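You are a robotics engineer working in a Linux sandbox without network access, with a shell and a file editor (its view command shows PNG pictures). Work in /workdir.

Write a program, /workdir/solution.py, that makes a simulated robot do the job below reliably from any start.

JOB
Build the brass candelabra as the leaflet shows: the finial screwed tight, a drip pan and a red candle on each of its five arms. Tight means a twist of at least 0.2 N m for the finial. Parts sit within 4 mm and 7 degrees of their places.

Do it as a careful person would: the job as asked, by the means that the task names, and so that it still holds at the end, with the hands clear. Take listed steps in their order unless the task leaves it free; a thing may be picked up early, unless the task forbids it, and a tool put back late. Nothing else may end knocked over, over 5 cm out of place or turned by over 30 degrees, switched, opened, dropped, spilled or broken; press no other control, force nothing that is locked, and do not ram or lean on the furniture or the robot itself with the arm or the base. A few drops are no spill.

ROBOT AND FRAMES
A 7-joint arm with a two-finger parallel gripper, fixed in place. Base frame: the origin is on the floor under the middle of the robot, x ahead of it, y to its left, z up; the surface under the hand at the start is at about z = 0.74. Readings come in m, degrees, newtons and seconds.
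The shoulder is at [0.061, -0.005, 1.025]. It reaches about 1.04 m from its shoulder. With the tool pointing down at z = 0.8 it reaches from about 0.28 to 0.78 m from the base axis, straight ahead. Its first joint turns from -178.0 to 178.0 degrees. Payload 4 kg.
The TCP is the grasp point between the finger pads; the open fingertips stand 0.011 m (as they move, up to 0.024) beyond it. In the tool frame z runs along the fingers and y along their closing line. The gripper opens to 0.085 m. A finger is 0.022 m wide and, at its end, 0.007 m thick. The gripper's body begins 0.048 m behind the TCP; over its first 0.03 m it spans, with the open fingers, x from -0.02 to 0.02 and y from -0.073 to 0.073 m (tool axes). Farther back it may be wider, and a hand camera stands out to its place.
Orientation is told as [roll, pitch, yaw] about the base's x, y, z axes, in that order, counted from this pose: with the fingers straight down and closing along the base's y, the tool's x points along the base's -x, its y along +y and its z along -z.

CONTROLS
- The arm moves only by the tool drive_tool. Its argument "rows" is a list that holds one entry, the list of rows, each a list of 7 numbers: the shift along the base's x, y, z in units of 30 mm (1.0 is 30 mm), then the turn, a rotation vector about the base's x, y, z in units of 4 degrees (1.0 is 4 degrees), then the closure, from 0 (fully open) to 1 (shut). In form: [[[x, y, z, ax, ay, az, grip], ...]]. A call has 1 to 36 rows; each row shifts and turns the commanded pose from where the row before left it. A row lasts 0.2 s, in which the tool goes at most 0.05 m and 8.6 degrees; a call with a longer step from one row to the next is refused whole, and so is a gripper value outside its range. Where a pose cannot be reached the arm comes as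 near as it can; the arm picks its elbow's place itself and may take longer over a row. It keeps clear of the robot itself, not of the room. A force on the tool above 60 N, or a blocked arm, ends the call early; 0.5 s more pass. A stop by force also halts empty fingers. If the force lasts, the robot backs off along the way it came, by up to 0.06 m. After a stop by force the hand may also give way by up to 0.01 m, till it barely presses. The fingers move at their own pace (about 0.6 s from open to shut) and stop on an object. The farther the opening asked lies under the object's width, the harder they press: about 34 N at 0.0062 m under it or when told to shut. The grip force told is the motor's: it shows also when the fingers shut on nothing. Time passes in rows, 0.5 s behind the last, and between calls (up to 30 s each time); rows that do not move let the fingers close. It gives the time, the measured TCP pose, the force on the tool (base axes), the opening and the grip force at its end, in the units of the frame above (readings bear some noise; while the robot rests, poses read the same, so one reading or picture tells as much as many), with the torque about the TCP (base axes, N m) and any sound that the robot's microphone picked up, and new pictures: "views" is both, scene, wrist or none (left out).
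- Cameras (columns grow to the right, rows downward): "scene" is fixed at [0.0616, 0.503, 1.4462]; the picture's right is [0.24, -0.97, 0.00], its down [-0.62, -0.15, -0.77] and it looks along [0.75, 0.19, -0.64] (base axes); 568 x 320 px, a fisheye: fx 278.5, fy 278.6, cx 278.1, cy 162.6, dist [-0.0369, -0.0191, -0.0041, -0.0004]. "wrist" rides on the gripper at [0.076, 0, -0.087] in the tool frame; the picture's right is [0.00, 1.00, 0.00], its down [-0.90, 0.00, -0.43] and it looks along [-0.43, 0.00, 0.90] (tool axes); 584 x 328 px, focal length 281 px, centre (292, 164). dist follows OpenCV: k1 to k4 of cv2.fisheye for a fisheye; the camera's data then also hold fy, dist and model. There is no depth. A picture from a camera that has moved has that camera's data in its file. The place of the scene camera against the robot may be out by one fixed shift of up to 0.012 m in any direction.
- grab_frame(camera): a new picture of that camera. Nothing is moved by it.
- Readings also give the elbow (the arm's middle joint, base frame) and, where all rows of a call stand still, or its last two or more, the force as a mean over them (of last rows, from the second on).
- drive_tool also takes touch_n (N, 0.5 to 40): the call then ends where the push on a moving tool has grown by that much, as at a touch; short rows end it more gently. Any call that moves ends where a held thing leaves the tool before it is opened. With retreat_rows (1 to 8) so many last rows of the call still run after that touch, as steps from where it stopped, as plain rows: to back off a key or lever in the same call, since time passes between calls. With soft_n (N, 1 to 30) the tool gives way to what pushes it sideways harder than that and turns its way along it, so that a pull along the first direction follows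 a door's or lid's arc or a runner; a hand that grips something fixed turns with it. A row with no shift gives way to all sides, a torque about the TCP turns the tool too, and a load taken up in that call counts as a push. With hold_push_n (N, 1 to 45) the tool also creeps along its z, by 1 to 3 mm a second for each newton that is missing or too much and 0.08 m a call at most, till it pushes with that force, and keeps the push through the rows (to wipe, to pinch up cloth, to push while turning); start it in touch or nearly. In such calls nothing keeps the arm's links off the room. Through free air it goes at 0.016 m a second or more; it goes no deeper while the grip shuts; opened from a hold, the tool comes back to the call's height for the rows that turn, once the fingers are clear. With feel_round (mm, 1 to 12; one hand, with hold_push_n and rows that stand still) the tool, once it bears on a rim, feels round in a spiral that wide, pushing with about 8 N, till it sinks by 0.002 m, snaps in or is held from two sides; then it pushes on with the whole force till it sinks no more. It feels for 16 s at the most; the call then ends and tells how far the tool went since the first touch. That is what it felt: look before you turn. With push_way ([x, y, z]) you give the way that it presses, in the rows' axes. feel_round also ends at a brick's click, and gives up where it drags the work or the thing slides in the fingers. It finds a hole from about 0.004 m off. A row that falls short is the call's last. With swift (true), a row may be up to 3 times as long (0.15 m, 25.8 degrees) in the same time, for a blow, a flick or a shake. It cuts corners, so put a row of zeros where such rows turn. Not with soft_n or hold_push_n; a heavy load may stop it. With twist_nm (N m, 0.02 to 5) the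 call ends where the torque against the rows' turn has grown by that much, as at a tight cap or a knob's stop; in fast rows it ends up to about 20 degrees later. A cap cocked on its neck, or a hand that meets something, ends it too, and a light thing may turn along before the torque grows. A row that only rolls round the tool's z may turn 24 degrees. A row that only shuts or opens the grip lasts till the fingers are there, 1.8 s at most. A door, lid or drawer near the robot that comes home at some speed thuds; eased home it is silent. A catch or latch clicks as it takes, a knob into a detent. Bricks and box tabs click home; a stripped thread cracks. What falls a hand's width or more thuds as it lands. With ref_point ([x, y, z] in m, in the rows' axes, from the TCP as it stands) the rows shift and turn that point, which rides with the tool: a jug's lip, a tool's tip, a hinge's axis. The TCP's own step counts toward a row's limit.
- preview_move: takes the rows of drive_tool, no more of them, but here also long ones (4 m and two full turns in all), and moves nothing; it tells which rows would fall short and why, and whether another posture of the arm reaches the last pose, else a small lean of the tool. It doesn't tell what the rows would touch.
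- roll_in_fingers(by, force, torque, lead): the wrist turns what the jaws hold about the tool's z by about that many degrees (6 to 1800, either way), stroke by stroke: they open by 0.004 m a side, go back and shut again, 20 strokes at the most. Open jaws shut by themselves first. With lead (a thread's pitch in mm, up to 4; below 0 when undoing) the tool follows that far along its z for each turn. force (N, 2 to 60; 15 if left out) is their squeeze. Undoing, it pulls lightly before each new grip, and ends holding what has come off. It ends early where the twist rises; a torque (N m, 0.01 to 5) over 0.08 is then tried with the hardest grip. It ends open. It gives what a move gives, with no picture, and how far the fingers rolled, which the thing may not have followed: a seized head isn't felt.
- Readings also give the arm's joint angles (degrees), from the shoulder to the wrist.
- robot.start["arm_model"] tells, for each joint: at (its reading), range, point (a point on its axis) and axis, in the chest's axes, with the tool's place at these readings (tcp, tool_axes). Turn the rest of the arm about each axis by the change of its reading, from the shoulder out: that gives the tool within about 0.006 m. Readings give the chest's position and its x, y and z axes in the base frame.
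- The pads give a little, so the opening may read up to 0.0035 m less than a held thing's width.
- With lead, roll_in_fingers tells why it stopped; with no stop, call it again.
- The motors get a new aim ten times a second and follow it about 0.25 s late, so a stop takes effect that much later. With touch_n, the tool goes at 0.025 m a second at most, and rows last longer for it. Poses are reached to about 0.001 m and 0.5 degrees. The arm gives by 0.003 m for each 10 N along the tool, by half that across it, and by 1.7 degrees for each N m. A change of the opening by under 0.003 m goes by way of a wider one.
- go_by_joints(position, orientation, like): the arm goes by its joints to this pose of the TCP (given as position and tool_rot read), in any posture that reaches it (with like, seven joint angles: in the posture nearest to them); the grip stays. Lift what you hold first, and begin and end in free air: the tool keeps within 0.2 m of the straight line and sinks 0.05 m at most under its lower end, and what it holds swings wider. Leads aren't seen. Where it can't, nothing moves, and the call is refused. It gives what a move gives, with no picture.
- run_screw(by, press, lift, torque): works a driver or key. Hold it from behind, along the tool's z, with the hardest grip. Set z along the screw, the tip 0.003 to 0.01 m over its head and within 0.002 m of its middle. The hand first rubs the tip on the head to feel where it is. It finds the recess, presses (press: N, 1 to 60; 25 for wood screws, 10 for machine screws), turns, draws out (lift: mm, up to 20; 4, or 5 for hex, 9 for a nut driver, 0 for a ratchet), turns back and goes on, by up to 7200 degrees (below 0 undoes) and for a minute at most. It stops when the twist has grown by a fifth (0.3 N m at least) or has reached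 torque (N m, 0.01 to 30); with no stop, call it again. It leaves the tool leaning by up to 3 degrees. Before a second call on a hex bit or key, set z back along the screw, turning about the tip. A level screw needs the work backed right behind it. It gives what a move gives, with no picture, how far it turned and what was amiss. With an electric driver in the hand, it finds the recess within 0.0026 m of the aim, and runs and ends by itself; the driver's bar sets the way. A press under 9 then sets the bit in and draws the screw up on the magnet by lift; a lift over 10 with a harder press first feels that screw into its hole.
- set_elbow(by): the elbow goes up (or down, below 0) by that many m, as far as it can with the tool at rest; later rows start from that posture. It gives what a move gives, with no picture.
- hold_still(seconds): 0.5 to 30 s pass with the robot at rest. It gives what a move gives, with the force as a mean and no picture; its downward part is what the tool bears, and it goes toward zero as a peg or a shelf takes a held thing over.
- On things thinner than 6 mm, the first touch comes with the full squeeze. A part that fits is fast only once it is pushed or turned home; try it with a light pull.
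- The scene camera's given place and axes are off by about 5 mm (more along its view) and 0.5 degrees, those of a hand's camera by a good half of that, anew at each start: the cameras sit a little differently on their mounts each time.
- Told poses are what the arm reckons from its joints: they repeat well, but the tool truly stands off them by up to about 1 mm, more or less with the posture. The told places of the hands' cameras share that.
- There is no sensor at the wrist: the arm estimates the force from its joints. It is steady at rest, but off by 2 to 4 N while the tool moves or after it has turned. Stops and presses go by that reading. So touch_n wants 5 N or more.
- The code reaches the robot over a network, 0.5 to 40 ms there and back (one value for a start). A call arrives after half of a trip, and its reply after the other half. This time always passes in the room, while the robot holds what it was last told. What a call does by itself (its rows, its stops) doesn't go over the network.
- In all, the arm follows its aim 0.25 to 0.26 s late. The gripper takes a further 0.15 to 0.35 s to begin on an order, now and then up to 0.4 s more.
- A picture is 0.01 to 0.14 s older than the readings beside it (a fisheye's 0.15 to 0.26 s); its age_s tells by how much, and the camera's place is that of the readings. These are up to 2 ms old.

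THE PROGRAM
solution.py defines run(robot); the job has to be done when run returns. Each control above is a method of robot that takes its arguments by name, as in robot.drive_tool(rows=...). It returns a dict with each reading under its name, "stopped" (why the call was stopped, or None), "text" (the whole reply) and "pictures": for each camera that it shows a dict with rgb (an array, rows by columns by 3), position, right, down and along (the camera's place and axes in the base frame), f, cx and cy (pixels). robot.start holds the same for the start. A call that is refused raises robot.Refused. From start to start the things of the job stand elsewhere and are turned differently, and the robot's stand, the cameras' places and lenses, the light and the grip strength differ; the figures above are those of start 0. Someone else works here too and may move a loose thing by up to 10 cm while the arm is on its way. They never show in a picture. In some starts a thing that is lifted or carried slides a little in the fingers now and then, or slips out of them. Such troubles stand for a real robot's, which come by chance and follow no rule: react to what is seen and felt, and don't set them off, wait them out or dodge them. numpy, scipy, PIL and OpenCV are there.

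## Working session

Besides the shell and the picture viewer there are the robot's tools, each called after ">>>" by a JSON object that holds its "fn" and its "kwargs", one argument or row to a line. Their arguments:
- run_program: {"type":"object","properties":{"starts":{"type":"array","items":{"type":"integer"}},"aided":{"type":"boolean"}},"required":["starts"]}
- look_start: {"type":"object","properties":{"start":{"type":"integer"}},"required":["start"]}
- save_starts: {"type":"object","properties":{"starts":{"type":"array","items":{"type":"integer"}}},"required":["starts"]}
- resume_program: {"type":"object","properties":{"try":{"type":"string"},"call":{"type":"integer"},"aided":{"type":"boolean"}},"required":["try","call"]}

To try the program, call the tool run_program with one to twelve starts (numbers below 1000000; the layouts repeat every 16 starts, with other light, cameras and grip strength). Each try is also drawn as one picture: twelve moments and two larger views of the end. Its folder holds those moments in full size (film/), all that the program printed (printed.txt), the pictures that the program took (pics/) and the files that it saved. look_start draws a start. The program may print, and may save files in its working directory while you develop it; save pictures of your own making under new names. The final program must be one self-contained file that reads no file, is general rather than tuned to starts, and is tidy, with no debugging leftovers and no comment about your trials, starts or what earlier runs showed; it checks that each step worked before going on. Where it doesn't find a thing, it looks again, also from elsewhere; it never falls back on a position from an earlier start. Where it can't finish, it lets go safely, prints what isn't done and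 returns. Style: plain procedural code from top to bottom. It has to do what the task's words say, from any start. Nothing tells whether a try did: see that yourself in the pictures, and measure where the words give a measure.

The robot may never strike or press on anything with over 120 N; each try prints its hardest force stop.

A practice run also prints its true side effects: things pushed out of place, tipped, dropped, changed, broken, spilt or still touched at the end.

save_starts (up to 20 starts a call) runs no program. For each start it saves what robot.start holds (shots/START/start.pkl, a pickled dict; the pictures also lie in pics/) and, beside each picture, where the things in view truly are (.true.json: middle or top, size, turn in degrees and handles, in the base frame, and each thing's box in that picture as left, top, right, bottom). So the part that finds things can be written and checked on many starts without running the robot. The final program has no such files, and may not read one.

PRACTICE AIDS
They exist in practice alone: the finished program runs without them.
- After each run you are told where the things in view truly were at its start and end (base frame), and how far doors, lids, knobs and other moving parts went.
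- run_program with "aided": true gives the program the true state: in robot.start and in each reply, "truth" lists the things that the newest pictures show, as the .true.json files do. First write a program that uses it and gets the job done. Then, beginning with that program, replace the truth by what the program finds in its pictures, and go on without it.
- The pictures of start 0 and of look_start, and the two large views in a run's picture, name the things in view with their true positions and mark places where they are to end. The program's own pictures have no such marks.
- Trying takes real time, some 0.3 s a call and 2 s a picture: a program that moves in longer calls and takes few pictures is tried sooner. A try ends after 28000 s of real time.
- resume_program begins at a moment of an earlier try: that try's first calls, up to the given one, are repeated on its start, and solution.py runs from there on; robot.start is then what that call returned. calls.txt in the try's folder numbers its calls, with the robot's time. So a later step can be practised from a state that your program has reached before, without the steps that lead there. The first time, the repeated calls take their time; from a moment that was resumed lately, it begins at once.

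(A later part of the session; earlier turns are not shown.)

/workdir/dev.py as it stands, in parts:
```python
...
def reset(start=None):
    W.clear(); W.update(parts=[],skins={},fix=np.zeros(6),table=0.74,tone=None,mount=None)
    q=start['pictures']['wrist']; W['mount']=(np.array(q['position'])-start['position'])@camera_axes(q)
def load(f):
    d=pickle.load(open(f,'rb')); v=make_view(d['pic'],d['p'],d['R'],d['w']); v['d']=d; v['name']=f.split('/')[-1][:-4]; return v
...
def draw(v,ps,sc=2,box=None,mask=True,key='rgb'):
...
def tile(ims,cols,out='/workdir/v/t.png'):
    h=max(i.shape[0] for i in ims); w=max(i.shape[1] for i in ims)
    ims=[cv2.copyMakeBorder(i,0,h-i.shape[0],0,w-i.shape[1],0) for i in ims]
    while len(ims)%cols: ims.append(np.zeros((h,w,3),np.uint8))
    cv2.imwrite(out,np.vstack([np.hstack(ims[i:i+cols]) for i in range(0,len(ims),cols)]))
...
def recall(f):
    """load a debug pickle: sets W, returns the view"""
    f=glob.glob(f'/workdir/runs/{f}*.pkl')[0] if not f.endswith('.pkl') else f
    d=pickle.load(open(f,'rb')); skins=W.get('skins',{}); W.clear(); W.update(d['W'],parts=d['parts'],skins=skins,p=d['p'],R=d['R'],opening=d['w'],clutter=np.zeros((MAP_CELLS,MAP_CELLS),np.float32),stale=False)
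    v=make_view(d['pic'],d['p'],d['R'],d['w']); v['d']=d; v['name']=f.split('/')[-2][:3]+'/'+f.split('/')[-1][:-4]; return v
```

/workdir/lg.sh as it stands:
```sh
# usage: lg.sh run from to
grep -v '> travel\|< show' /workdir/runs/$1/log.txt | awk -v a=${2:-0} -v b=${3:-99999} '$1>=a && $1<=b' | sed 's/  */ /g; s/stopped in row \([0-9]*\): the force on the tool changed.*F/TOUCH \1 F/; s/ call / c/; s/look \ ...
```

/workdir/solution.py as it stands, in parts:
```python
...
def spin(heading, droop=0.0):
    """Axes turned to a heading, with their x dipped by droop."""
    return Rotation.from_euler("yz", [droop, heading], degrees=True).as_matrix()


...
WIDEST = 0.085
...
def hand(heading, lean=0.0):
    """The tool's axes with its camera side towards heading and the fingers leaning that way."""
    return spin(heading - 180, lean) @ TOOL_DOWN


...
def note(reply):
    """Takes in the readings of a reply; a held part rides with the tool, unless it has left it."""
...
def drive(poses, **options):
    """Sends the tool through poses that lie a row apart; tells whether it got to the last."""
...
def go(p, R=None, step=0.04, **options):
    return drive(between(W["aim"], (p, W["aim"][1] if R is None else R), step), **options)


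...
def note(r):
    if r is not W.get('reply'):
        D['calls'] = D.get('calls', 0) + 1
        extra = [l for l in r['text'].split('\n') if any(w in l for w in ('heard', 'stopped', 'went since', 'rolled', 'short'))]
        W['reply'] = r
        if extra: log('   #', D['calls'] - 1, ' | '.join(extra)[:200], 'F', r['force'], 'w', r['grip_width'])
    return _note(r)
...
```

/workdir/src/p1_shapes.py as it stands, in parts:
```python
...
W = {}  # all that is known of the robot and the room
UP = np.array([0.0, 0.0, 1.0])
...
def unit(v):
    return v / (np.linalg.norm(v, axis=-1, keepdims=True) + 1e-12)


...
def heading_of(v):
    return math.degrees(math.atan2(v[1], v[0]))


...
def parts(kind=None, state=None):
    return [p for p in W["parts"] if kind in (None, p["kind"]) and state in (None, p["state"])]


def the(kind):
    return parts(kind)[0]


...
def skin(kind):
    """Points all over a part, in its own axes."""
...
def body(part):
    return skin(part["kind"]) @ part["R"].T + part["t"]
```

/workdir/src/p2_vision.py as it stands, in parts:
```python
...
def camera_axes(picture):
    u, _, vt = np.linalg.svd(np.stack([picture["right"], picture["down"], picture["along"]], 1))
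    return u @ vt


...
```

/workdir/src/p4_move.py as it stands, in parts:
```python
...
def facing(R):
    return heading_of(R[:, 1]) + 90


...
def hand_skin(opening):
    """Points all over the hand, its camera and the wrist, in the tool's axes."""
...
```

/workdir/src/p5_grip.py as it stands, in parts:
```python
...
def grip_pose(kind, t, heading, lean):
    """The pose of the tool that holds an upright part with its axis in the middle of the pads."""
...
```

View /workdir/v/a.png

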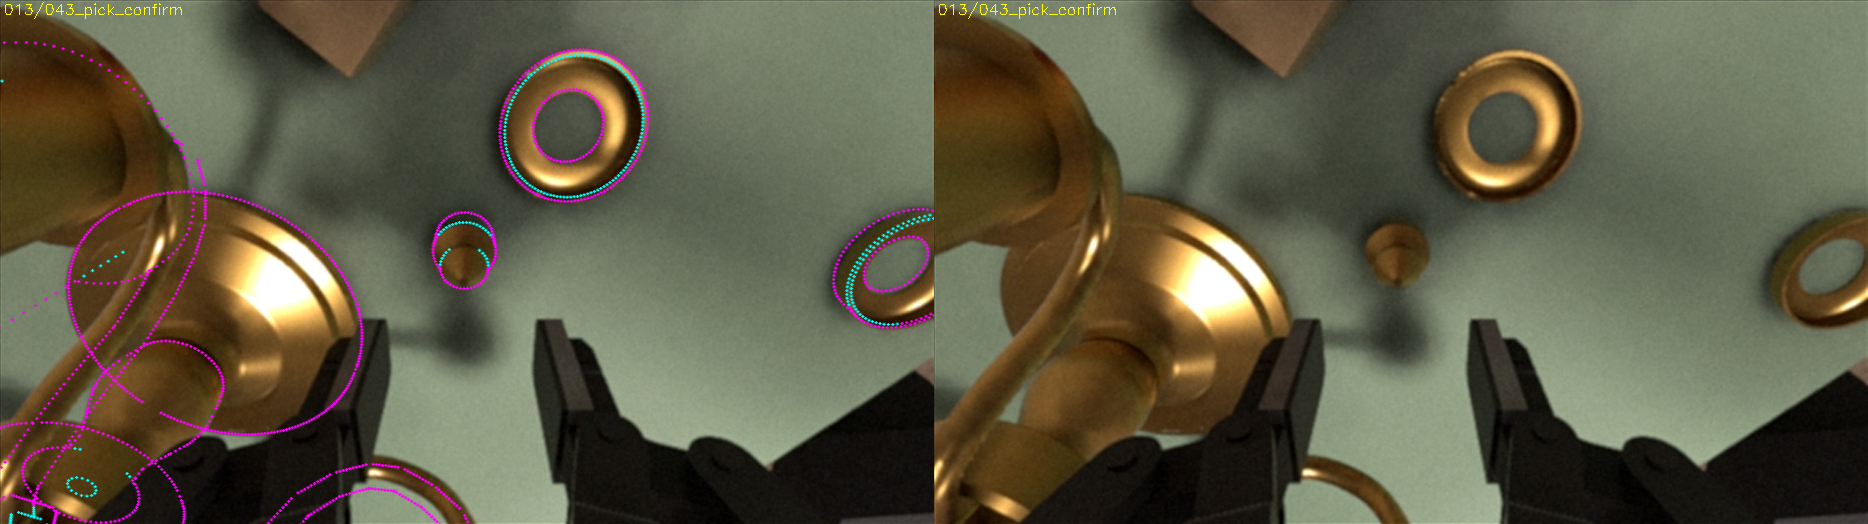

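View /workdir/v/b.png

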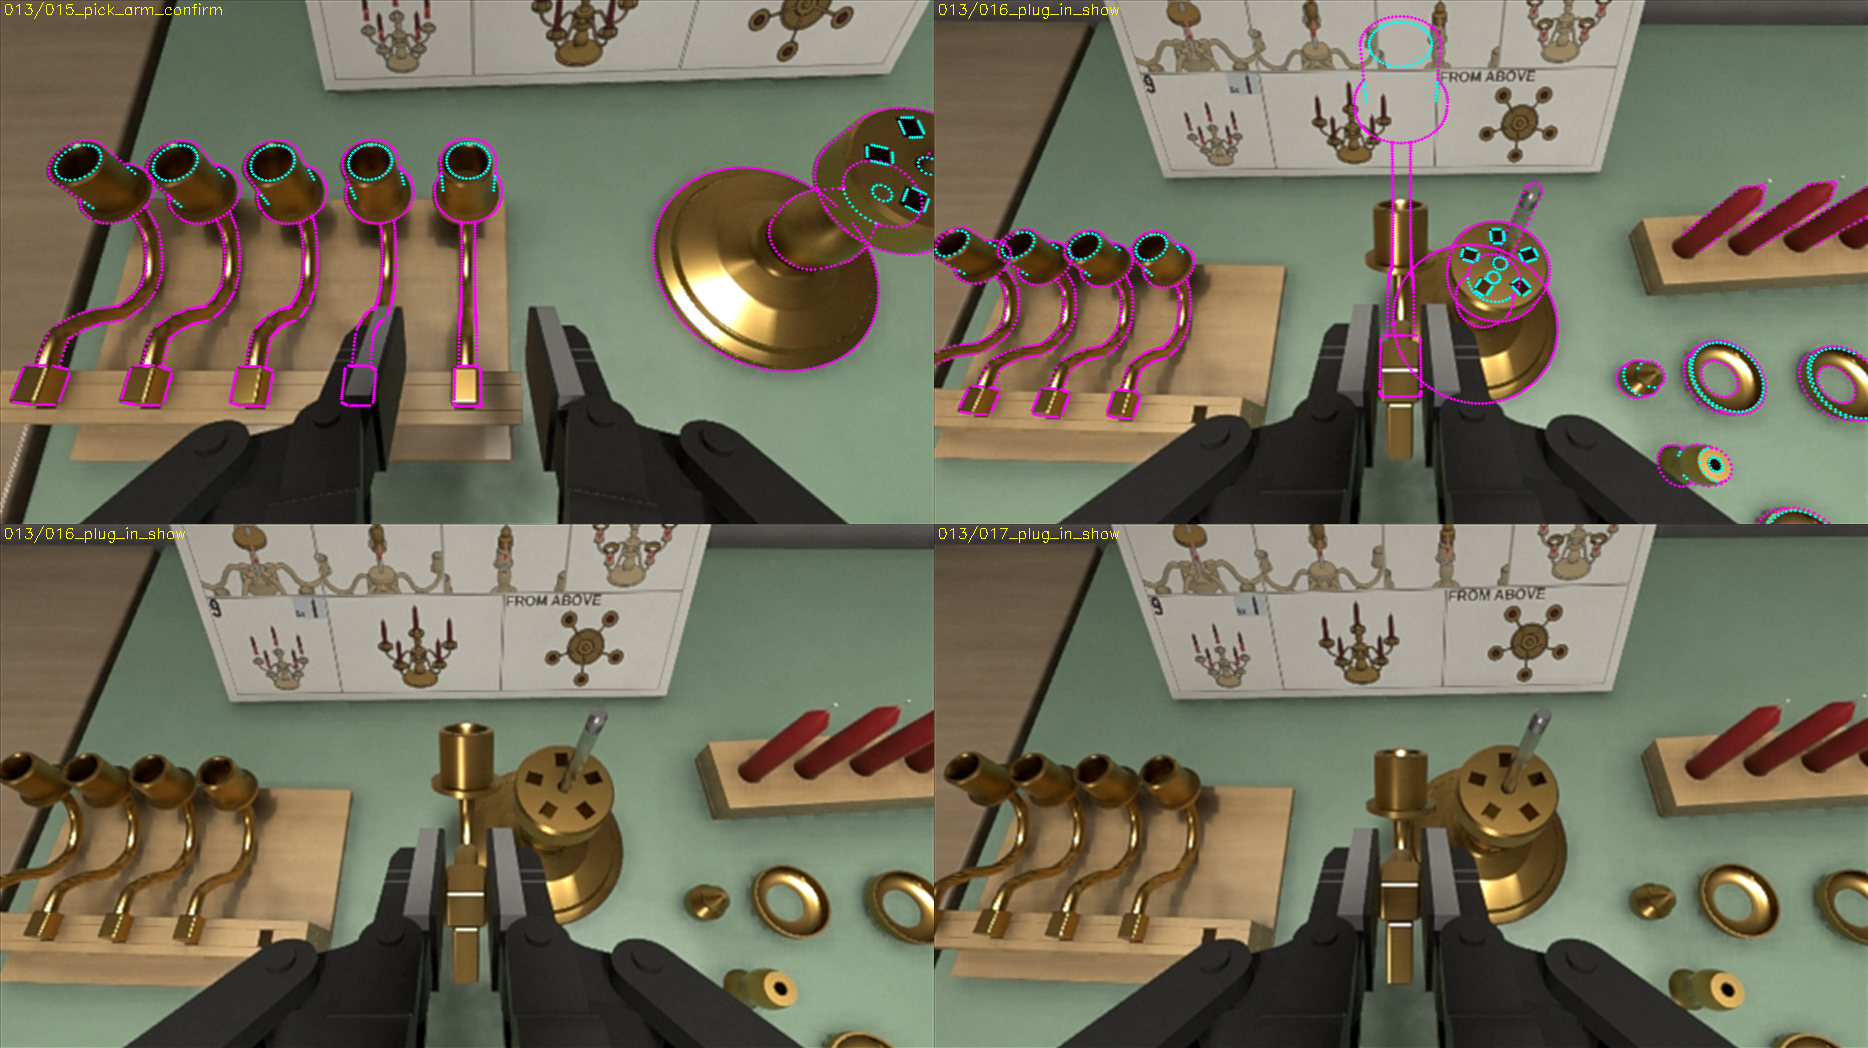

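```bash
cd /workdir; echo == 6; sh lg.sh 013_start6 315 335; echo == 7; sh lg.sh 013_start7 255 385; echo == 8;  sh lg.sh 013_start8 140 155; sh lg.sh 013_start8 1060 1075; ls runs/013_start6/ | sed -n '28,40p'
```

```text
== 6
 316.0 pic028 c178 q [ 75 18 0 117 -84 -17 66]
 316.0 < find_hub 0.54 off rod [ 0.2 -0.9 91. ] err [-0. -0.4 -0.9] tilt 0.9/3 yaw -167.1/120.0
 316.0 > mount_next arm
 316.0 > clear_sweep
 316.0 > pick_arm arm
 321.4 pic029 c181 q [ 90 41 -6 98 -94 -32 66]
 321.4 < confirm 0.82 err [-1. -0.5 0. ] tilt 3.8/4 yaw 51.9/52.0
 323.9 < feel_to miss [ 0.2 -0.1 -0.6] F [0.2, 0.5, 1.0]
 325.5 < close_on w 0.012 miss [ 0.3 -0.2 -0.3] F [0.6, 0.3, 1.2]
 328.1 > plug_in arm
 328.8 # 187 stopped in row 1: the held thing left the tool; the commanded pose is now the measured one F [-0.5, -0.1, 1.2] w 0.0
 328.8 !! travel the arm slipped out of the fingers w 0.0
 328.8 !! show the arm slipped out of the fingers w 0.0
 328.8 !! plug_in the arm slipped out of the fingers w 0.0
 328.8 !! mount_next the arm slipped out of the fingers w 0.0
 328.8 > mount_next arm
 328.8 > survey
 328.8 > flip_wrist False
== 7
 266.4 pic023 c145 q [ 68 21 -8 113 -88 -20 71]
 266.4 < find_hub 0.52 off rod [ 0.7 -0.3 91. ] err [ 0.5 -0.1 -0.6] tilt 0.9/4 yaw -167.9/119.0
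 266.4 > mount_next arm
 266.4 > clear_sweep
 266.4 > pick_arm arm
 270.2 pic024 c148 q [ 86 44 -13 92 -98 -40 69]
 270.2 < confirm 0.84 err [-1.7 -1.4 3.5] tilt 3.8/4 yaw 47.7/48.0
 273.1 < feel_to miss [-0. -0.2 -0.2] F [0.2, 1.0, -0.8]
 274.8 < close_on w 0.012 miss [-0. -0.3 -0.1] F [0.4, 0.6, -0.9]
 277.4 > plug_in arm
 281.6 pic025 c156 q [ 86 16 -10 124 -89 -37 56]
 281.6 < study_hold 0.73 err [-0.1 -0.7 1.4] tilt 35.3/35 yaw 48.3/48.0 hold [-17.6 -0. 18.8] w 0.012
 281.6 < find_rod [304. 530.3 740.4] 0.57 err [0. 0.3 0.4] tilt 0.0/0 yaw -0.0/-45.0
 281.6 < find_hub 0.76 off rod [ 0.4 0.4 91. ] err [ 0.5 0.4 -0.6] tilt 1.7/4 yaw -169.4/119.0
 286.7 < settle miss [ 0. -0.1 0.3] F [0.5, -0.6, 0.6]
 290.8 < feel_to miss [-0.5 0.4 0.6] F [0.6, -2.1, -1.5]
 296.3 < settle miss [ 0.2 -0.2 -0.3] F [0.6, -0.8, -3.8]
 297.4 < feel_to miss [0.9 1.3 3.5] F [-0.5, 2.3, 4.6]
 305.0 # 166 the tool went since the first touch: [0.0061, 0.0062, -0.0084] F [0.8, -2.0, 3.6] w 0.012
 305.0 < enter True miss [ 7. 7.5 -10.9] F [0.8, -2.0, 3.6]
 306.0 # 167 TOUCH 1 F [-0.5, 3.1, 2.6] w 0.012
 306.0 < feel_to miss [6.7 6.6 8.4] F [-0.5, 3.1, 2.6]
 311.1 pic026 c171 q [ 96 48 -15 138 -60 -99 0]
 311.1 < study_hold 0.28 err [21.1 23.4 39.5] tilt 2.2/49 yaw 47.2/48.0 hold [-17.5 -0.5 20.3] w 0.012
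 311.1 !! find_rod the foot is not to be seen w 0.012
 311.1 !! plug_in the foot is not to be seen w 0.012
 311.1 !! mount_next the foot is not to be seen w 0.012
 311.1 > mount_next arm
 311.1 > plug_in arm
 314.7 pic027 c174 q [ 97 48 -15 137 -61 -98 2]
 314.7 < study_hold 0.34 err [21.6 25.4 40.4] tilt 2.4/49 yaw 47.6/47.0 hold [-17.3 -0.6 21.4] w 0.012
 314.7 !! find_rod the foot is not to be seen w 0.012
 314.7 !! plug_in the foot is not to be seen w 0.012
 314.7 !! mount_next the foot is not to be seen w 0.012
 314.7 > mount_next arm
 314.7 > plug_in arm
 318.2 pic028 c177 q [ 97 47 -15 136 -62 -97 3]
 318.2 < study_hold 0.29 err [21. 26.4 40.7] tilt 2.4/50 yaw 47.7/45.0 hold [-17.3 -0.8 21.4] w 0.012
 318.2 !! find_rod the foot is not to be seen w 0.012
 318.2 !! plug_in the foot is not to be seen w 0.012
 318.2 !! mount_next the foot is not to be seen w 0.012
 318.2 > mount_next arm
 318.2 > plug_in arm
 322.0 pic029 c180 q [ 97 46 -16 134 -64 -96 5]
 322.0 < study_hold 0.22 err [21.6 26.5 39.7] tilt 2.7/50 yaw 47.1/44.0 hold [-17.3 -0.7 21.3] w 0.012
 322.0 < find_rod [303.2 529.9 740.4] 0.41 err [-0.8 -0.1 0.4] tilt 0.0/0 yaw -0.0/-45.0
 322.0 < find_hub 0.00 off rod [ 0.4 0.4 91. ] err [-0.3 -0.1 -0.6] tilt 1.7/4 yaw -169.4/119.0
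 326.9 < settle miss [-0.2 0.2 0.1] F [1.0, 0.8, -2.3]
 329.0 # 184 TOUCH 3 F [-0.4, 0.7, 0.7] w 0.012
 330.1 # 185 TOUCH 1 F [1.4, 1.8, -0.8] w 0.012
 330.1 < feel_to miss [ 0.9 0.8 61.8] F [1.4, 1.8, -0.8]
 335.9 < settle miss [-0.3 0.2 0.4] F [4.5, 5.2, -1.0]
 337.1 # 191 TOUCH 4 F [2.4, 0.5, 0.3] w 0.0081
 337.1 < feel_to miss [-0.3 0.2 9.3] F [2.4, 0.5, 0.3]
 342.3 # 192 the tool went since the first touch: [0.0001, 0.0001, -0.0002] | stopped in row 2: it sank and bears again, or is held from two sides; the commanded pose is 
 342.3 < enter False miss [-0.2 0.3 3.1] F [-0.3, -1.8, 0.5]
 347.6 pic030 c196 q [ 99 47 -14 134 -65 -95 6]
 347.6 < study_hold 0.41 err [21.9 26.6 11.6] tilt 11.4/53 yaw 46.3/42.0 hold [-6.4 -0.9 32.1] w 0.0081
 347.6 < find_rod [303.3 529.4 740.4] 0.53 err [-0.7 -0.6 0.4] tilt 0.0/0 yaw -0.0/-45.0
 347.6 < find_hub 0.00 off rod [ 0.4 0.4 91. ] err [-0.2 -0.6 -0.6] tilt 1.7/4 yaw -169.4/120.0
 351.4 < settle miss [-0.1 -0.2 -0.6] F [-1.0, 0.3, -0.2]
 353.5 # 199 TOUCH 3 F [-1.8, -1.0, -0.7] w 0.0081
 354.6 # 200 TOUCH 1 F [-0.2, 2.1, -0.2] w 0.0081
 354.6 < feel_to miss [ 0.3 -0.5 60.6] F [-0.2, 2.1, -0.2]
 355.9 # 201 heard: thud, thud F [-0.4, 0.2, 17.3] w 0.0081
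 360.4 < settle miss [-0.1 2. 0.7] F [1.9, 7.5, 20.3]
 361.6 # 206 TOUCH 4 F [-0.1, 0.4, 0.9] w 0.0081
 361.6 < feel_to miss [-0.2 1.9 9.5] F [-0.1, 0.4, 0.9]
 378.5 # 207 the tool went since the first touch: [-0.0006, 0.0008, -0.0004] F [-1.5, 0.8, -5.7] w 0.0075
 378.5 < enter False miss [-0.7 2.7 3.3] F [-1.5, 0.8, -5.7]
 380.2 # 208 stopped in row 6: the arm was blocked; the commanded pose is now the measured one F [-1.3, -4.1, -7.3] w 0.0075
 381.5 # 209 stopped in row 4: the arm was blocked; the commanded pose is now the measured one F [1.9, 1.3, -8.9] w 0.0075
 381.5 > regain [173.2 487.9 970.1] h44/l99
 381.5 !! regain the way was blocked w 0.0075
 381.5 !! travel the way was blocked w 0.0075
 381.5 !! show the way was blocked w 0.0075
 381.5 !! plug_in the way was blocked w 0.0075
 381.5 !! mount_next the way was blocked w 0.0075
 381.5 end; real 816 cpu 42
== 8
 140.8 pic017 c69 q [ 79 27 23 94 -20 37 17]
 140.8 < verify 0.69 [-0.4 0.1 0. ] err [0.6 0.8 0.5] tilt 0.0/0 yaw -89.8/-150.0
 140.8 > mount_next hub
 140.8 > pick hub
 146.3 pic018 c72 q [ 50 39 -11 99 -27 43 105]
 146.3 < confirm 0.70 err [-0.1 0.7 -0. ] tilt 0.0/0 yaw 26.0/-45.0
 149.2 < feel_to miss [0.1 0.2 0.1] F [-0.7, 0.2, 0.9]
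 152.8 !! close_on the fingers did not close on the hub as they should w 0.0772
 152.8 !! pick the fingers did not close on the hub as they should w 0.0772
 152.8 !! mount_next the fingers did not close on the hub as they should w 0.0772
 152.8 > mount_next hub
 152.8 > survey
1064.0 pic092 c496 q [ 14 40 -17 96 25 27 -21]
1064.0 < confirm 1.00 err [0.4 0.5 0.3] tilt 0.0/0 yaw -0.0/-69.0
1066.7 < feel_to miss [-0. -0.5 -0.3] F [0.9, 2.3, -0.6]
1068.7 < close_on w 0.056 miss [-0. -0.6 0.1] F [1.7, 0.8, 1.8]
1069.8 > onto_cup pan
1071.7 # 501 heard: thud | stopped in row 7: the held thing left the tool; the commanded pose is now the measured one F [0.6, 2.0, -0.6] w 0.0
1071.7 !! travel the pan slipped out of the fingers w 0.0
1071.7 !! show the pan slipped out of the fingers w 0.0
1071.7 !! onto_cup the pan slipped out of the fingers w 0.0
1071.7 !! mount_next the pan slipped out of the fingers w 0.0
1071.7 > mount_next pan
1071.7 > survey
028_mount_next_plug_in.pkl
029_pick_arm_confirm.pkl
030_mount_next_survey.pkl
031_mount_next_survey.pkl
032_mount_next_survey.pkl
033_mount_next_survey.pkl
034_mount_next_survey.pkl
035_mount_next_survey.pkl
036_mount_next_survey.pkl
037_mount_next_survey.pkl
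038_mount_next_survey.pkl
039_mount_next_survey.pkl
040_mount_next_survey.pkl
```

```bash
cd /workdir; python - <<'E'
from dev import *
ims=[]
for n in ('013_start6/035','013_start6/034','013_start8/018','013_start8/094'):
    v=recall(n); ims.append(draw(v,[],1.5,mask=False))
    print(n,[ (t['name'][-5:],t['centre'],t['tilt'],t['yaw']) for t in v['d']['truth'] if t['tilt']>3 and 'leaf' not in t['name']])
tile(ims,2)
E
for s in 1 2 3 4 5 6 7 8 9 10 12 13; do echo "== $s"; grep 'study_hold' runs/013_start$s/log.txt | sed 's/  */ /g' | awk '{print}' | python -c "
import sys,re
for l in sys.stdin:
    m=re.search(r'([\d.]+) < study_hold ([\d.]+).*tilt ([\d.]+)/(\d+)',l)
    if m and (float(m[2])<0.6 or float(m[3])>3): print(l.strip()[:130])
" | head -5; done
```

```text
013_start6/035 [('a arm', [0.359, 0.481, 0.843], 5, -24.0), ('a arm', [0.129, 0.765, 0.791], 4, 52.0), ('a arm', [0.166, 0.736, 0.791], 4, 52.0), ('a arm', [0.211, 0.69, 0.78], 60, 41.0)]
013_start6/034 [('a arm', [0.359, 0.481, 0.843], 5, -24.0), ('a arm', [0.129, 0.765, 0.791], 4, 52.0), ('a arm', [0.166, 0.736, 0.791], 4, 52.0), ('a arm', [0.211, 0.69, 0.78], 60, 41.0)]
013_start8/018 [('a arm', [0.105, 0.798, 0.791], 4, 43.0), ('a arm', [0.137, 0.764, 0.791], 4, 43.0), ('a arm', [0.169, 0.729, 0.791], 4, 43.0), ('a arm', [0.201, 0.695, 0.791], 4, 43.0)]
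013_start8/094 []
== 1
380.0 < study_hold 0.85 err [ 0. -0.7 0.3] tilt 3.1/3 yaw 45.7/45.0 hold [-17. 0.7 22.1] w 0.0121
== 2
== 3
161.5 < study_hold 0.31 err [ 118. -132.9 170.3] tilt 1.1/4 yaw 45.5/44.0 hold [-17.4 1.2 20.6] w 0.012
192.7 < study_hold 0.29 err [ 119. -128.7 169.3] tilt 0.5/4 yaw 45.3/44.0 hold [-16.6 0.7 21.7] w 0.012
224.3 < study_hold 0.37 err [ 118.5 -131.5 170.3] tilt 1.2/4 yaw 45.8/44.0 hold [-16. 1.3 22.3] w 0.012
249.6 < study_hold 0.24 err [ 118.5 -131.1 170.3] tilt 0.6/4 yaw 45.4/44.0 hold [-15.9 1.7 22.5] w 0.012
272.4 < study_hold 0.28 err [ 118.2 -129. 169.9] tilt 0.8/4 yaw 44.7/44.0 hold [-15.9 1.8 22.6] w 0.012
== 4
== 5
751.4 < study_hold 0.75 err [ 0.2 0.2 -1.3] tilt 3.7/0 yaw -57.1/-124.0 hold [-7.6 0. 23.2] w 0.0556
== 6
== 7
281.6 < study_hold 0.73 err [-0.1 -0.7 1.4] tilt 35.3/35 yaw 48.3/48.0 hold [-17.6 -0. 18.8] w 0.012
311.1 < study_hold 0.28 err [21.1 23.4 39.5] tilt 2.2/49 yaw 47.2/48.0 hold [-17.5 -0.5 20.3] w 0.012
314.7 < study_hold 0.34 err [21.6 25.4 40.4] tilt 2.4/49 yaw 47.6/47.0 hold [-17.3 -0.6 21.4] w 0.012
318.2 < study_hold 0.29 err [21. 26.4 40.7] tilt 2.4/50 yaw 47.7/45.0 hold [-17.3 -0.8 21.4] w 0.012
322.0 < study_hold 0.22 err [21.6 26.5 39.7] tilt 2.7/50 yaw 47.1/44.0 hold [-17.3 -0.7 21.3] w 0.012
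== 8
1018.5 < study_hold 0.87 err [ 0.3 0.5 -0. ] tilt 4.4/0 yaw -18.5/-65.0 hold [-7.5 0.3 23.6] w 0.0536
== 9
== 10
== 12
== 13
```

View /workdir/v/t.png

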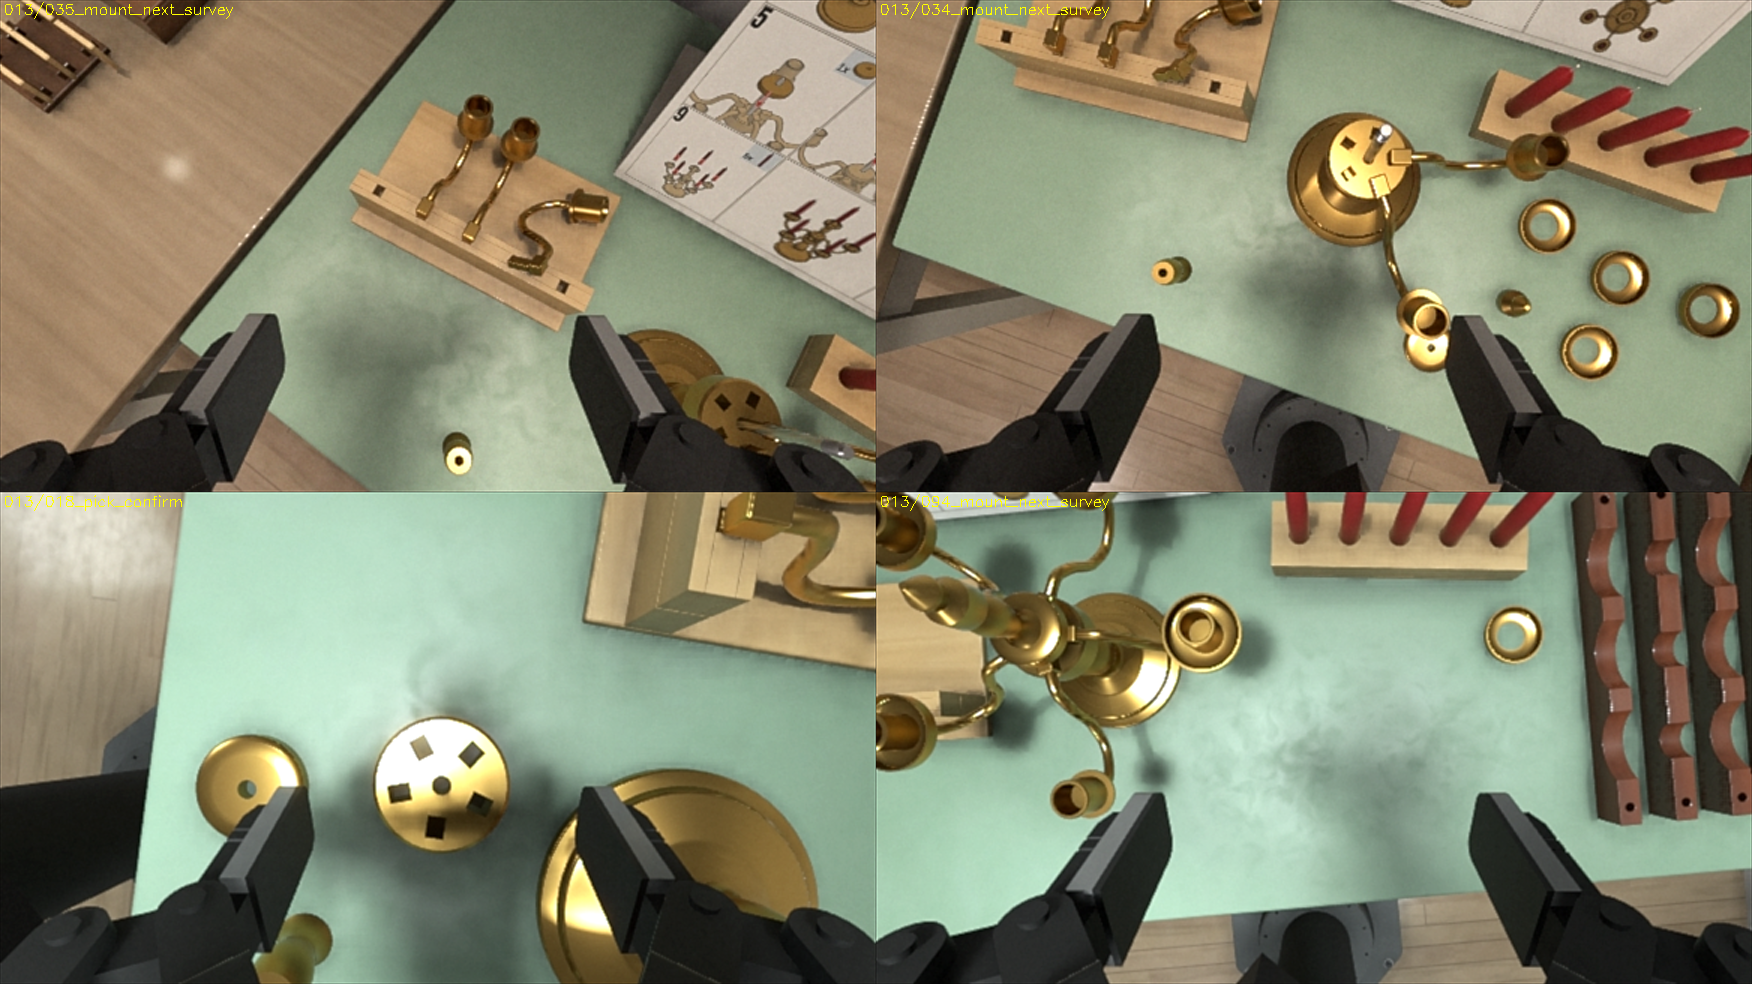

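```bash
cd /workdir; cat runs/013_start*/log.txt | grep 'force on the tool changed' | sed 's/.*stopped in row/row/; s/the commanded pose is now the measured one//' | cut -c1-140 | awk '{print}' | head -8; cat runs/013_start*/log.txt | grep -c 'force on the tool changed'; cat runs/013_start*/log.txt | grep -c '< feel_to'; cat runs/013_start*/log.txt | grep -o 'changed by [0-9.]* N' | sort | uniq -c | sort -k4 -n | tr '\n' ';'; echo; cat runs/013_start*/log.txt | grep '#' | grep -v 'changed\|went since' | sed 's/.*# [0-9]* //' | cut -c1-90 | sed 's/[0-9.-]\+/N/g' | sort | uniq -c | sort -rn | head; python - <<'E'
from dev import *
import re
for n,dz in (('013_start2/043',0.0231),):
    v=recall(n); f=the('finial'); h=facing(W['R']); p,R=grip_pose('finial',f['t'],h,0); p=p+UP*dz
    cloud=hand_skin(0.041); P=cloud@R.T+p
    for a in parts('arm','mounted'):
        B=body(a); d=np.linalg.norm(P[:,None]-B[None],axis=2); i,j=np.unravel_index(d.argmin(),d.shape)
        print(heading_of(a['R'][:,0]),d.min(),cloud[i]*1000,skin('arm')[j]*1000,(B[j]-p)@R*1000)
    print([ (t['centre'],t['yaw']) for t in v['d']['truth'] if 'a arm' in t['name']])
E
sh lg.sh 013_start8 660 672
```

```text
row 3: the force on the tool changed by as much as was asked; the commanded pose now lies on the row's line, as far along as the tool got F 
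row 1: the force on the tool changed by as much as was asked; the commanded pose now lies on the row's line, as far along as the tool got F 
row 4: the force on the tool changed by as much as was asked; the commanded pose now lies on the row's line, as far along as the tool got F 
row 1: the force on the tool changed by as much as was asked; the commanded pose now lies on the row's line, as far along as the tool got F 
row 1: the force on the tool changed by as much as was asked; the commanded pose now lies on the row's line, as far along as the tool got F 
row 1: the force on the tool changed by as much as was asked; the commanded pose now lies on the row's line, as far along as the tool got F 
row 1: the force on the tool changed by as much as was asked; the commanded pose now lies on the row's line, as far along as the tool got F 
row 3: the force on the tool changed by as much as was asked; the commanded pose now lies on the row's line, as far along as the tool got F 
61
646

     21 fingers rolled: N F [N, N, N] w N
      7 fingers rolled: N | stopped: the twist at the wrist rose to the torque asked for F [N
      1 stopped in row N: the held thing left the tool; the commanded pose is now the measured one
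      1 stopped in row N: the arm was blocked; the commanded pose is now the measured one F [N, 
      1 stopped in row N: the arm was blocked; the commanded pose is now the measured one F [N,
      1 heard: thud, thud F [N, N, N] w N
      1 heard: thud | stopped in row N: the held thing left the tool; the commanded pose is now th
108.95624837322003 0.06966091488899645 [-20.   -67.92 -48.  ] [ -6.  -4. -20.] [ -48.16 -131.39  -42.48]
36.969762617421985 0.05784817198187163 [-20.   -67.92 -48.  ] [ -6.  -4. -20.] [ -33.84 -123.89  -43.3 ]
-178.88472163963945 0.059039326092799854 [-20.   -67.92 -48.  ] [ -6.   4. -20.] [ -58.74 -112.14  -42.59]
-34.97210028985693 0.01719532421594547 [  6.67 -67.92 -48.  ] [ 46.1   -3.95 -25.1 ] [  9.21 -82.83 -39.82]
-106.92858256124322 0.012921101193358929 [-40.   0. -70.] [96.89 16.45  6.1 ] [-52.89  -0.75 -69.43]
[([0.265, 0.547, 0.845], -176.0), ([0.408, 0.511, 0.845], -32.0), ([0.402, 0.602, 0.846], 40.0), ([0.323, 0.477, 0.845], -104.0)]
 661.2 pic065 c355 q [ 80 23 24 98 -19 32 17]
 661.2 < verify 0.80 [ 0.1 -0. 0. ] err [ 0.4 0.8 -1. ] tilt 0.0/0 yaw -42.2/-80.0
 661.2 > mount_next finial
 661.2 > pick finial
 665.5 pic066 c358 q [ 63 55 25 60 -22 69 12]
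 665.5 < confirm 0.69 no truth
 669.0 < feel_to miss [0.7 0.8 3.2] F [1.3, -1.8, 2.7]
 669.0 !! close_on the fingers met something on their way to the finial w 0.0408
 669.0 !! pick the fingers met something on their way to the finial w 0.0408
 669.0 !! mount_next the fingers met something on their way to the finial w 0.0408
 669.0 > mount_next finial
 669.0 > survey
```

```bash
cd /workdir; ls runs/013_start2/film; python - <<'E'
from PIL import Image
im=Image.open('runs/013_start2/film.png'); print(im.size)
E
```

```text
00_0s.png
01_26s.png
02_66s.png
03_93s.png
04_119s.png
05_159s.png
06_215s.png
07_277s.png
08_344s.png
09_430s.png
10_539s.png
11_637s.png
(1280, 1000)
```

View /workdir/runs/013_start2/film.png

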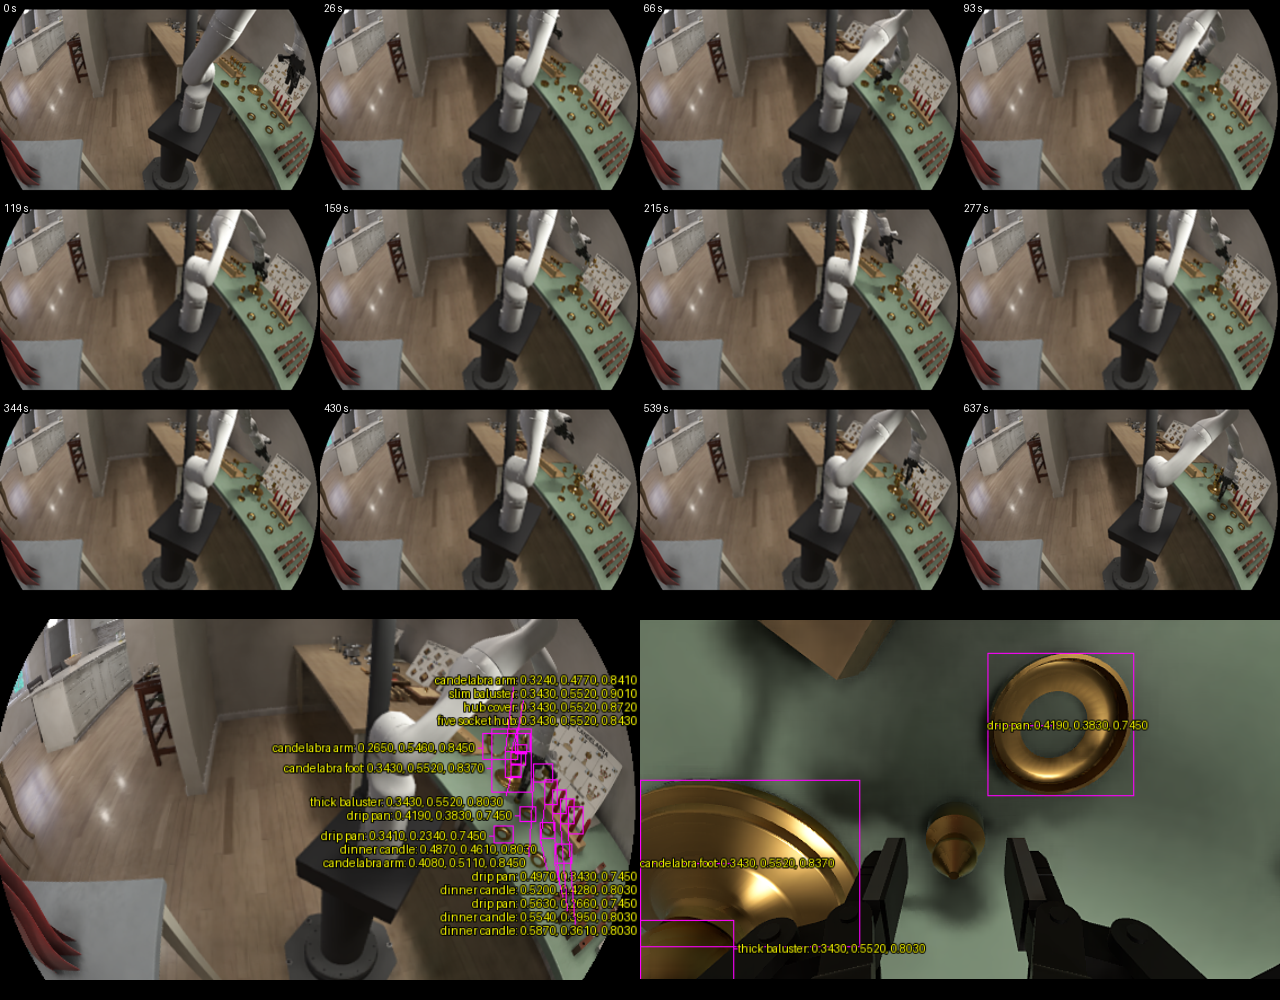

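```bash
cd /workdir; cat > src/x9.py <<'E'

import pickle
def run(robot):
    W.update(robot=robot, parts=[], skins={}, closure=0.0)
    note(robot.start); W["aim"] = W["p"], W["R"]
    go(np.r_[W["p"][:2], 1.15])
    go(np.array([0.42, 0.40, 1.2]), hand(100, 40))
    go(np.array([0.30, 0.66, 1.25]), hand(104, 88))
    R0 = W["aim"][1]; p0 = W["aim"][0]
    for i, (roll, w) in enumerate(((0, .085), (40, .041), (90, .041), (130, .041), (0, 0.041), (-50, .041), (-90, .012))):
        W["closure"] = 1 - w / WIDEST
        go(p0, R0 @ spin(roll)); drive([W["aim"]] * 4); drive([W["aim"]], views="scene")
        pickle.dump(dict(pic=W["reply"]["pictures"]["scene"], p=W["p"], R=W["R"], w=W["opening"]), open(f"h{i}.pkl", "wb"))
E
cat src/p[0-9]*.py src/x9.py > solution.py
```

```text
(no output)
```

>>> {"fn": "run_program", "kwargs": {
  "starts": [0],
  "aided": true
}}

```text
start 0: the program ran to its end; ended at 36 s after 24 calls; force stops 0; side effects: none; picture: runs/014_start0/film.png
truly, at the start (base frame, m): candelabra foot middle [0.303, 0.576, 0.837], turned -55.0 degrees; thick baluster middle [0.188, 0.428, 0.767], turned -45.0 degrees; five socket hub middle [0.134, 0.475, 0.751], turned -66.0 degrees; hub cover middle [0.232, 0.335, 0.745], turned -24.0 degrees; slim baluster middle [0.275, 0.446, 0.762], turned -39.0 degrees; candelabra arm middle [0.054, 0.802, 0.791], turned 46.0 degrees; drip pan middle [0.401, 0.487, 0.745], turned -68.0 degrees; dinner candle middle [0.489, 0.453, 0.803], turned -36.0 degrees; candelabra arm middle [0.088, 0.769, 0.791], turned 46.0 degrees; drip pan middle [0.455, 0.367, 0.745], turned -60.0 degrees; dinner candle middle [0.528, 0.426, 0.803], turned -36.0 degrees; candelabra arm middle [0.122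, 0.737, 0.791], turned 46.0 degrees; drip pan middle [0.539, 0.275, 0.745], turned -63.0 degrees; dinner candle middle [0.566, 0.398, 0.803], turned -36.0 degrees; candelabra arm middle [0.155, 0.704, 0.791], turned 46.0 degrees; drip pan middle [0.31, 0.288, 0.745], turned -46.0 degrees
truly, at the end (base frame, m): candelabra foot middle [0.303, 0.576, 0.837], turned -55.0 degrees; thick baluster middle [0.188, 0.428, 0.767], turned -45.0 degrees; five socket hub middle [0.134, 0.475, 0.751], turned -66.0 degrees; hub cover middle [0.232, 0.335, 0.745], turned -24.0 degrees; slim baluster middle [0.275, 0.446, 0.762], turned -39.0 degrees; candelabra arm middle [0.054, 0.802, 0.791], turned 46.0 degrees; drip pan middle [0.401, 0.487, 0.745], turned -68.0 degrees; dinner candle middle [0.489, 0.453, 0.803], turned -36.0 degrees; candelabra arm middle [0.088, 0.769, 0.791], turned 46.0 degrees; drip pan middle [0.455, 0.367, 0.745], turned -60.0 degrees; dinner candle middle [0.528, 0.426, 0.803], turned -36.0 degrees; candelabra arm middle [0.122, 0.737, 0.791], turned 46.0 degrees; drip pan middle [0.539, 0.275, 0.745], turned -63.0 degrees; dinner candle middle [0.566, 0.398, 0.803], turned -36.0 degrees; candelabra arm middle [0.155, 0.704, 0.791], turned 46.0 degrees; drip pan middle [0.31, 0.288, 0.745], turned -46.0 degrees
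```

```bash
cd /workdir; cat > t8.py <<'E'
from dev import *
ims=[]
for i in (0,2,3,4,5,6):
    d=pickle.load(open(f'runs/014_start0/h{i}.pkl','rb')); q=d['pic']; A=camera_axes(q); c=np.array(q['position'])
    K=np.array([[q['f'],0,q['cx']-.5],[0,q.get('fy',q['f']),q['cy']-.5],[0,0,1]]); D=np.array(q['dist'],float)
    def pr(P): return cv2.fisheye.projectPoints(((P-c)@A)[None],np.zeros(3),np.zeros(3),K,D)[0][0]
    # rectify on the plane through the tool axis facing the camera
    z=d['R'][:,2]; e=unit(np.cross(z,d['p']-z*0.09-c)); s=3
    zz,ee=np.meshgrid(np.arange(-200,40,1/s),np.arange(-115,115,1/s))
    px=pr((d['p']+zz[...,None]/1000*z+ee[...,None]/1000*e).reshape(-1,3)).reshape(*zz.shape,2).astype(np.float32)
    im=cv2.remap((255*(q['rgb'][:,:,::-1]/255.)**0.6).astype(np.uint8),px,None,cv2.INTER_CUBIC)
    for k in range(-200,40,20): cv2.putText(im,str(k),(int((k+200)*s)-10,12),0,.4,(0,255,255)); cv2.line(im,(int((k+200)*s),14),(int((k+200)*s),690),(0,120,120),1)
    for k in range(-100,101,20): cv2.putText(im,str(k),(0,int((k+115)*s)),0,.4,(0,255,255)); cv2.line(im,(0,int((k+115)*s)),(720,int((k+115)*s)),(0,120,120),1)
    print(i,(e@d['R']).round(2),np.linalg.norm(d['p']-c),d['w']); ims.append(im)
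tile(ims,3)
E
python t8.py
```

```text
0 [-0.81 -0.58  0.  ] 0.34602536034227316 0.0851
2 [-0.58  0.81  0.  ] 0.34634446725767104 0.0413
3 [ 0.08  1.   -0.  ] 0.34625474725987504 0.0413
4 [-0.81 -0.58 -0.  ] 0.3464223000905109 0.0413
5 [-0.08 -1.    0.  ] 0.3472665402828207 0.0413
6 [ 0.58 -0.81  0.  ] 0.3461292388689519 0.0123
```

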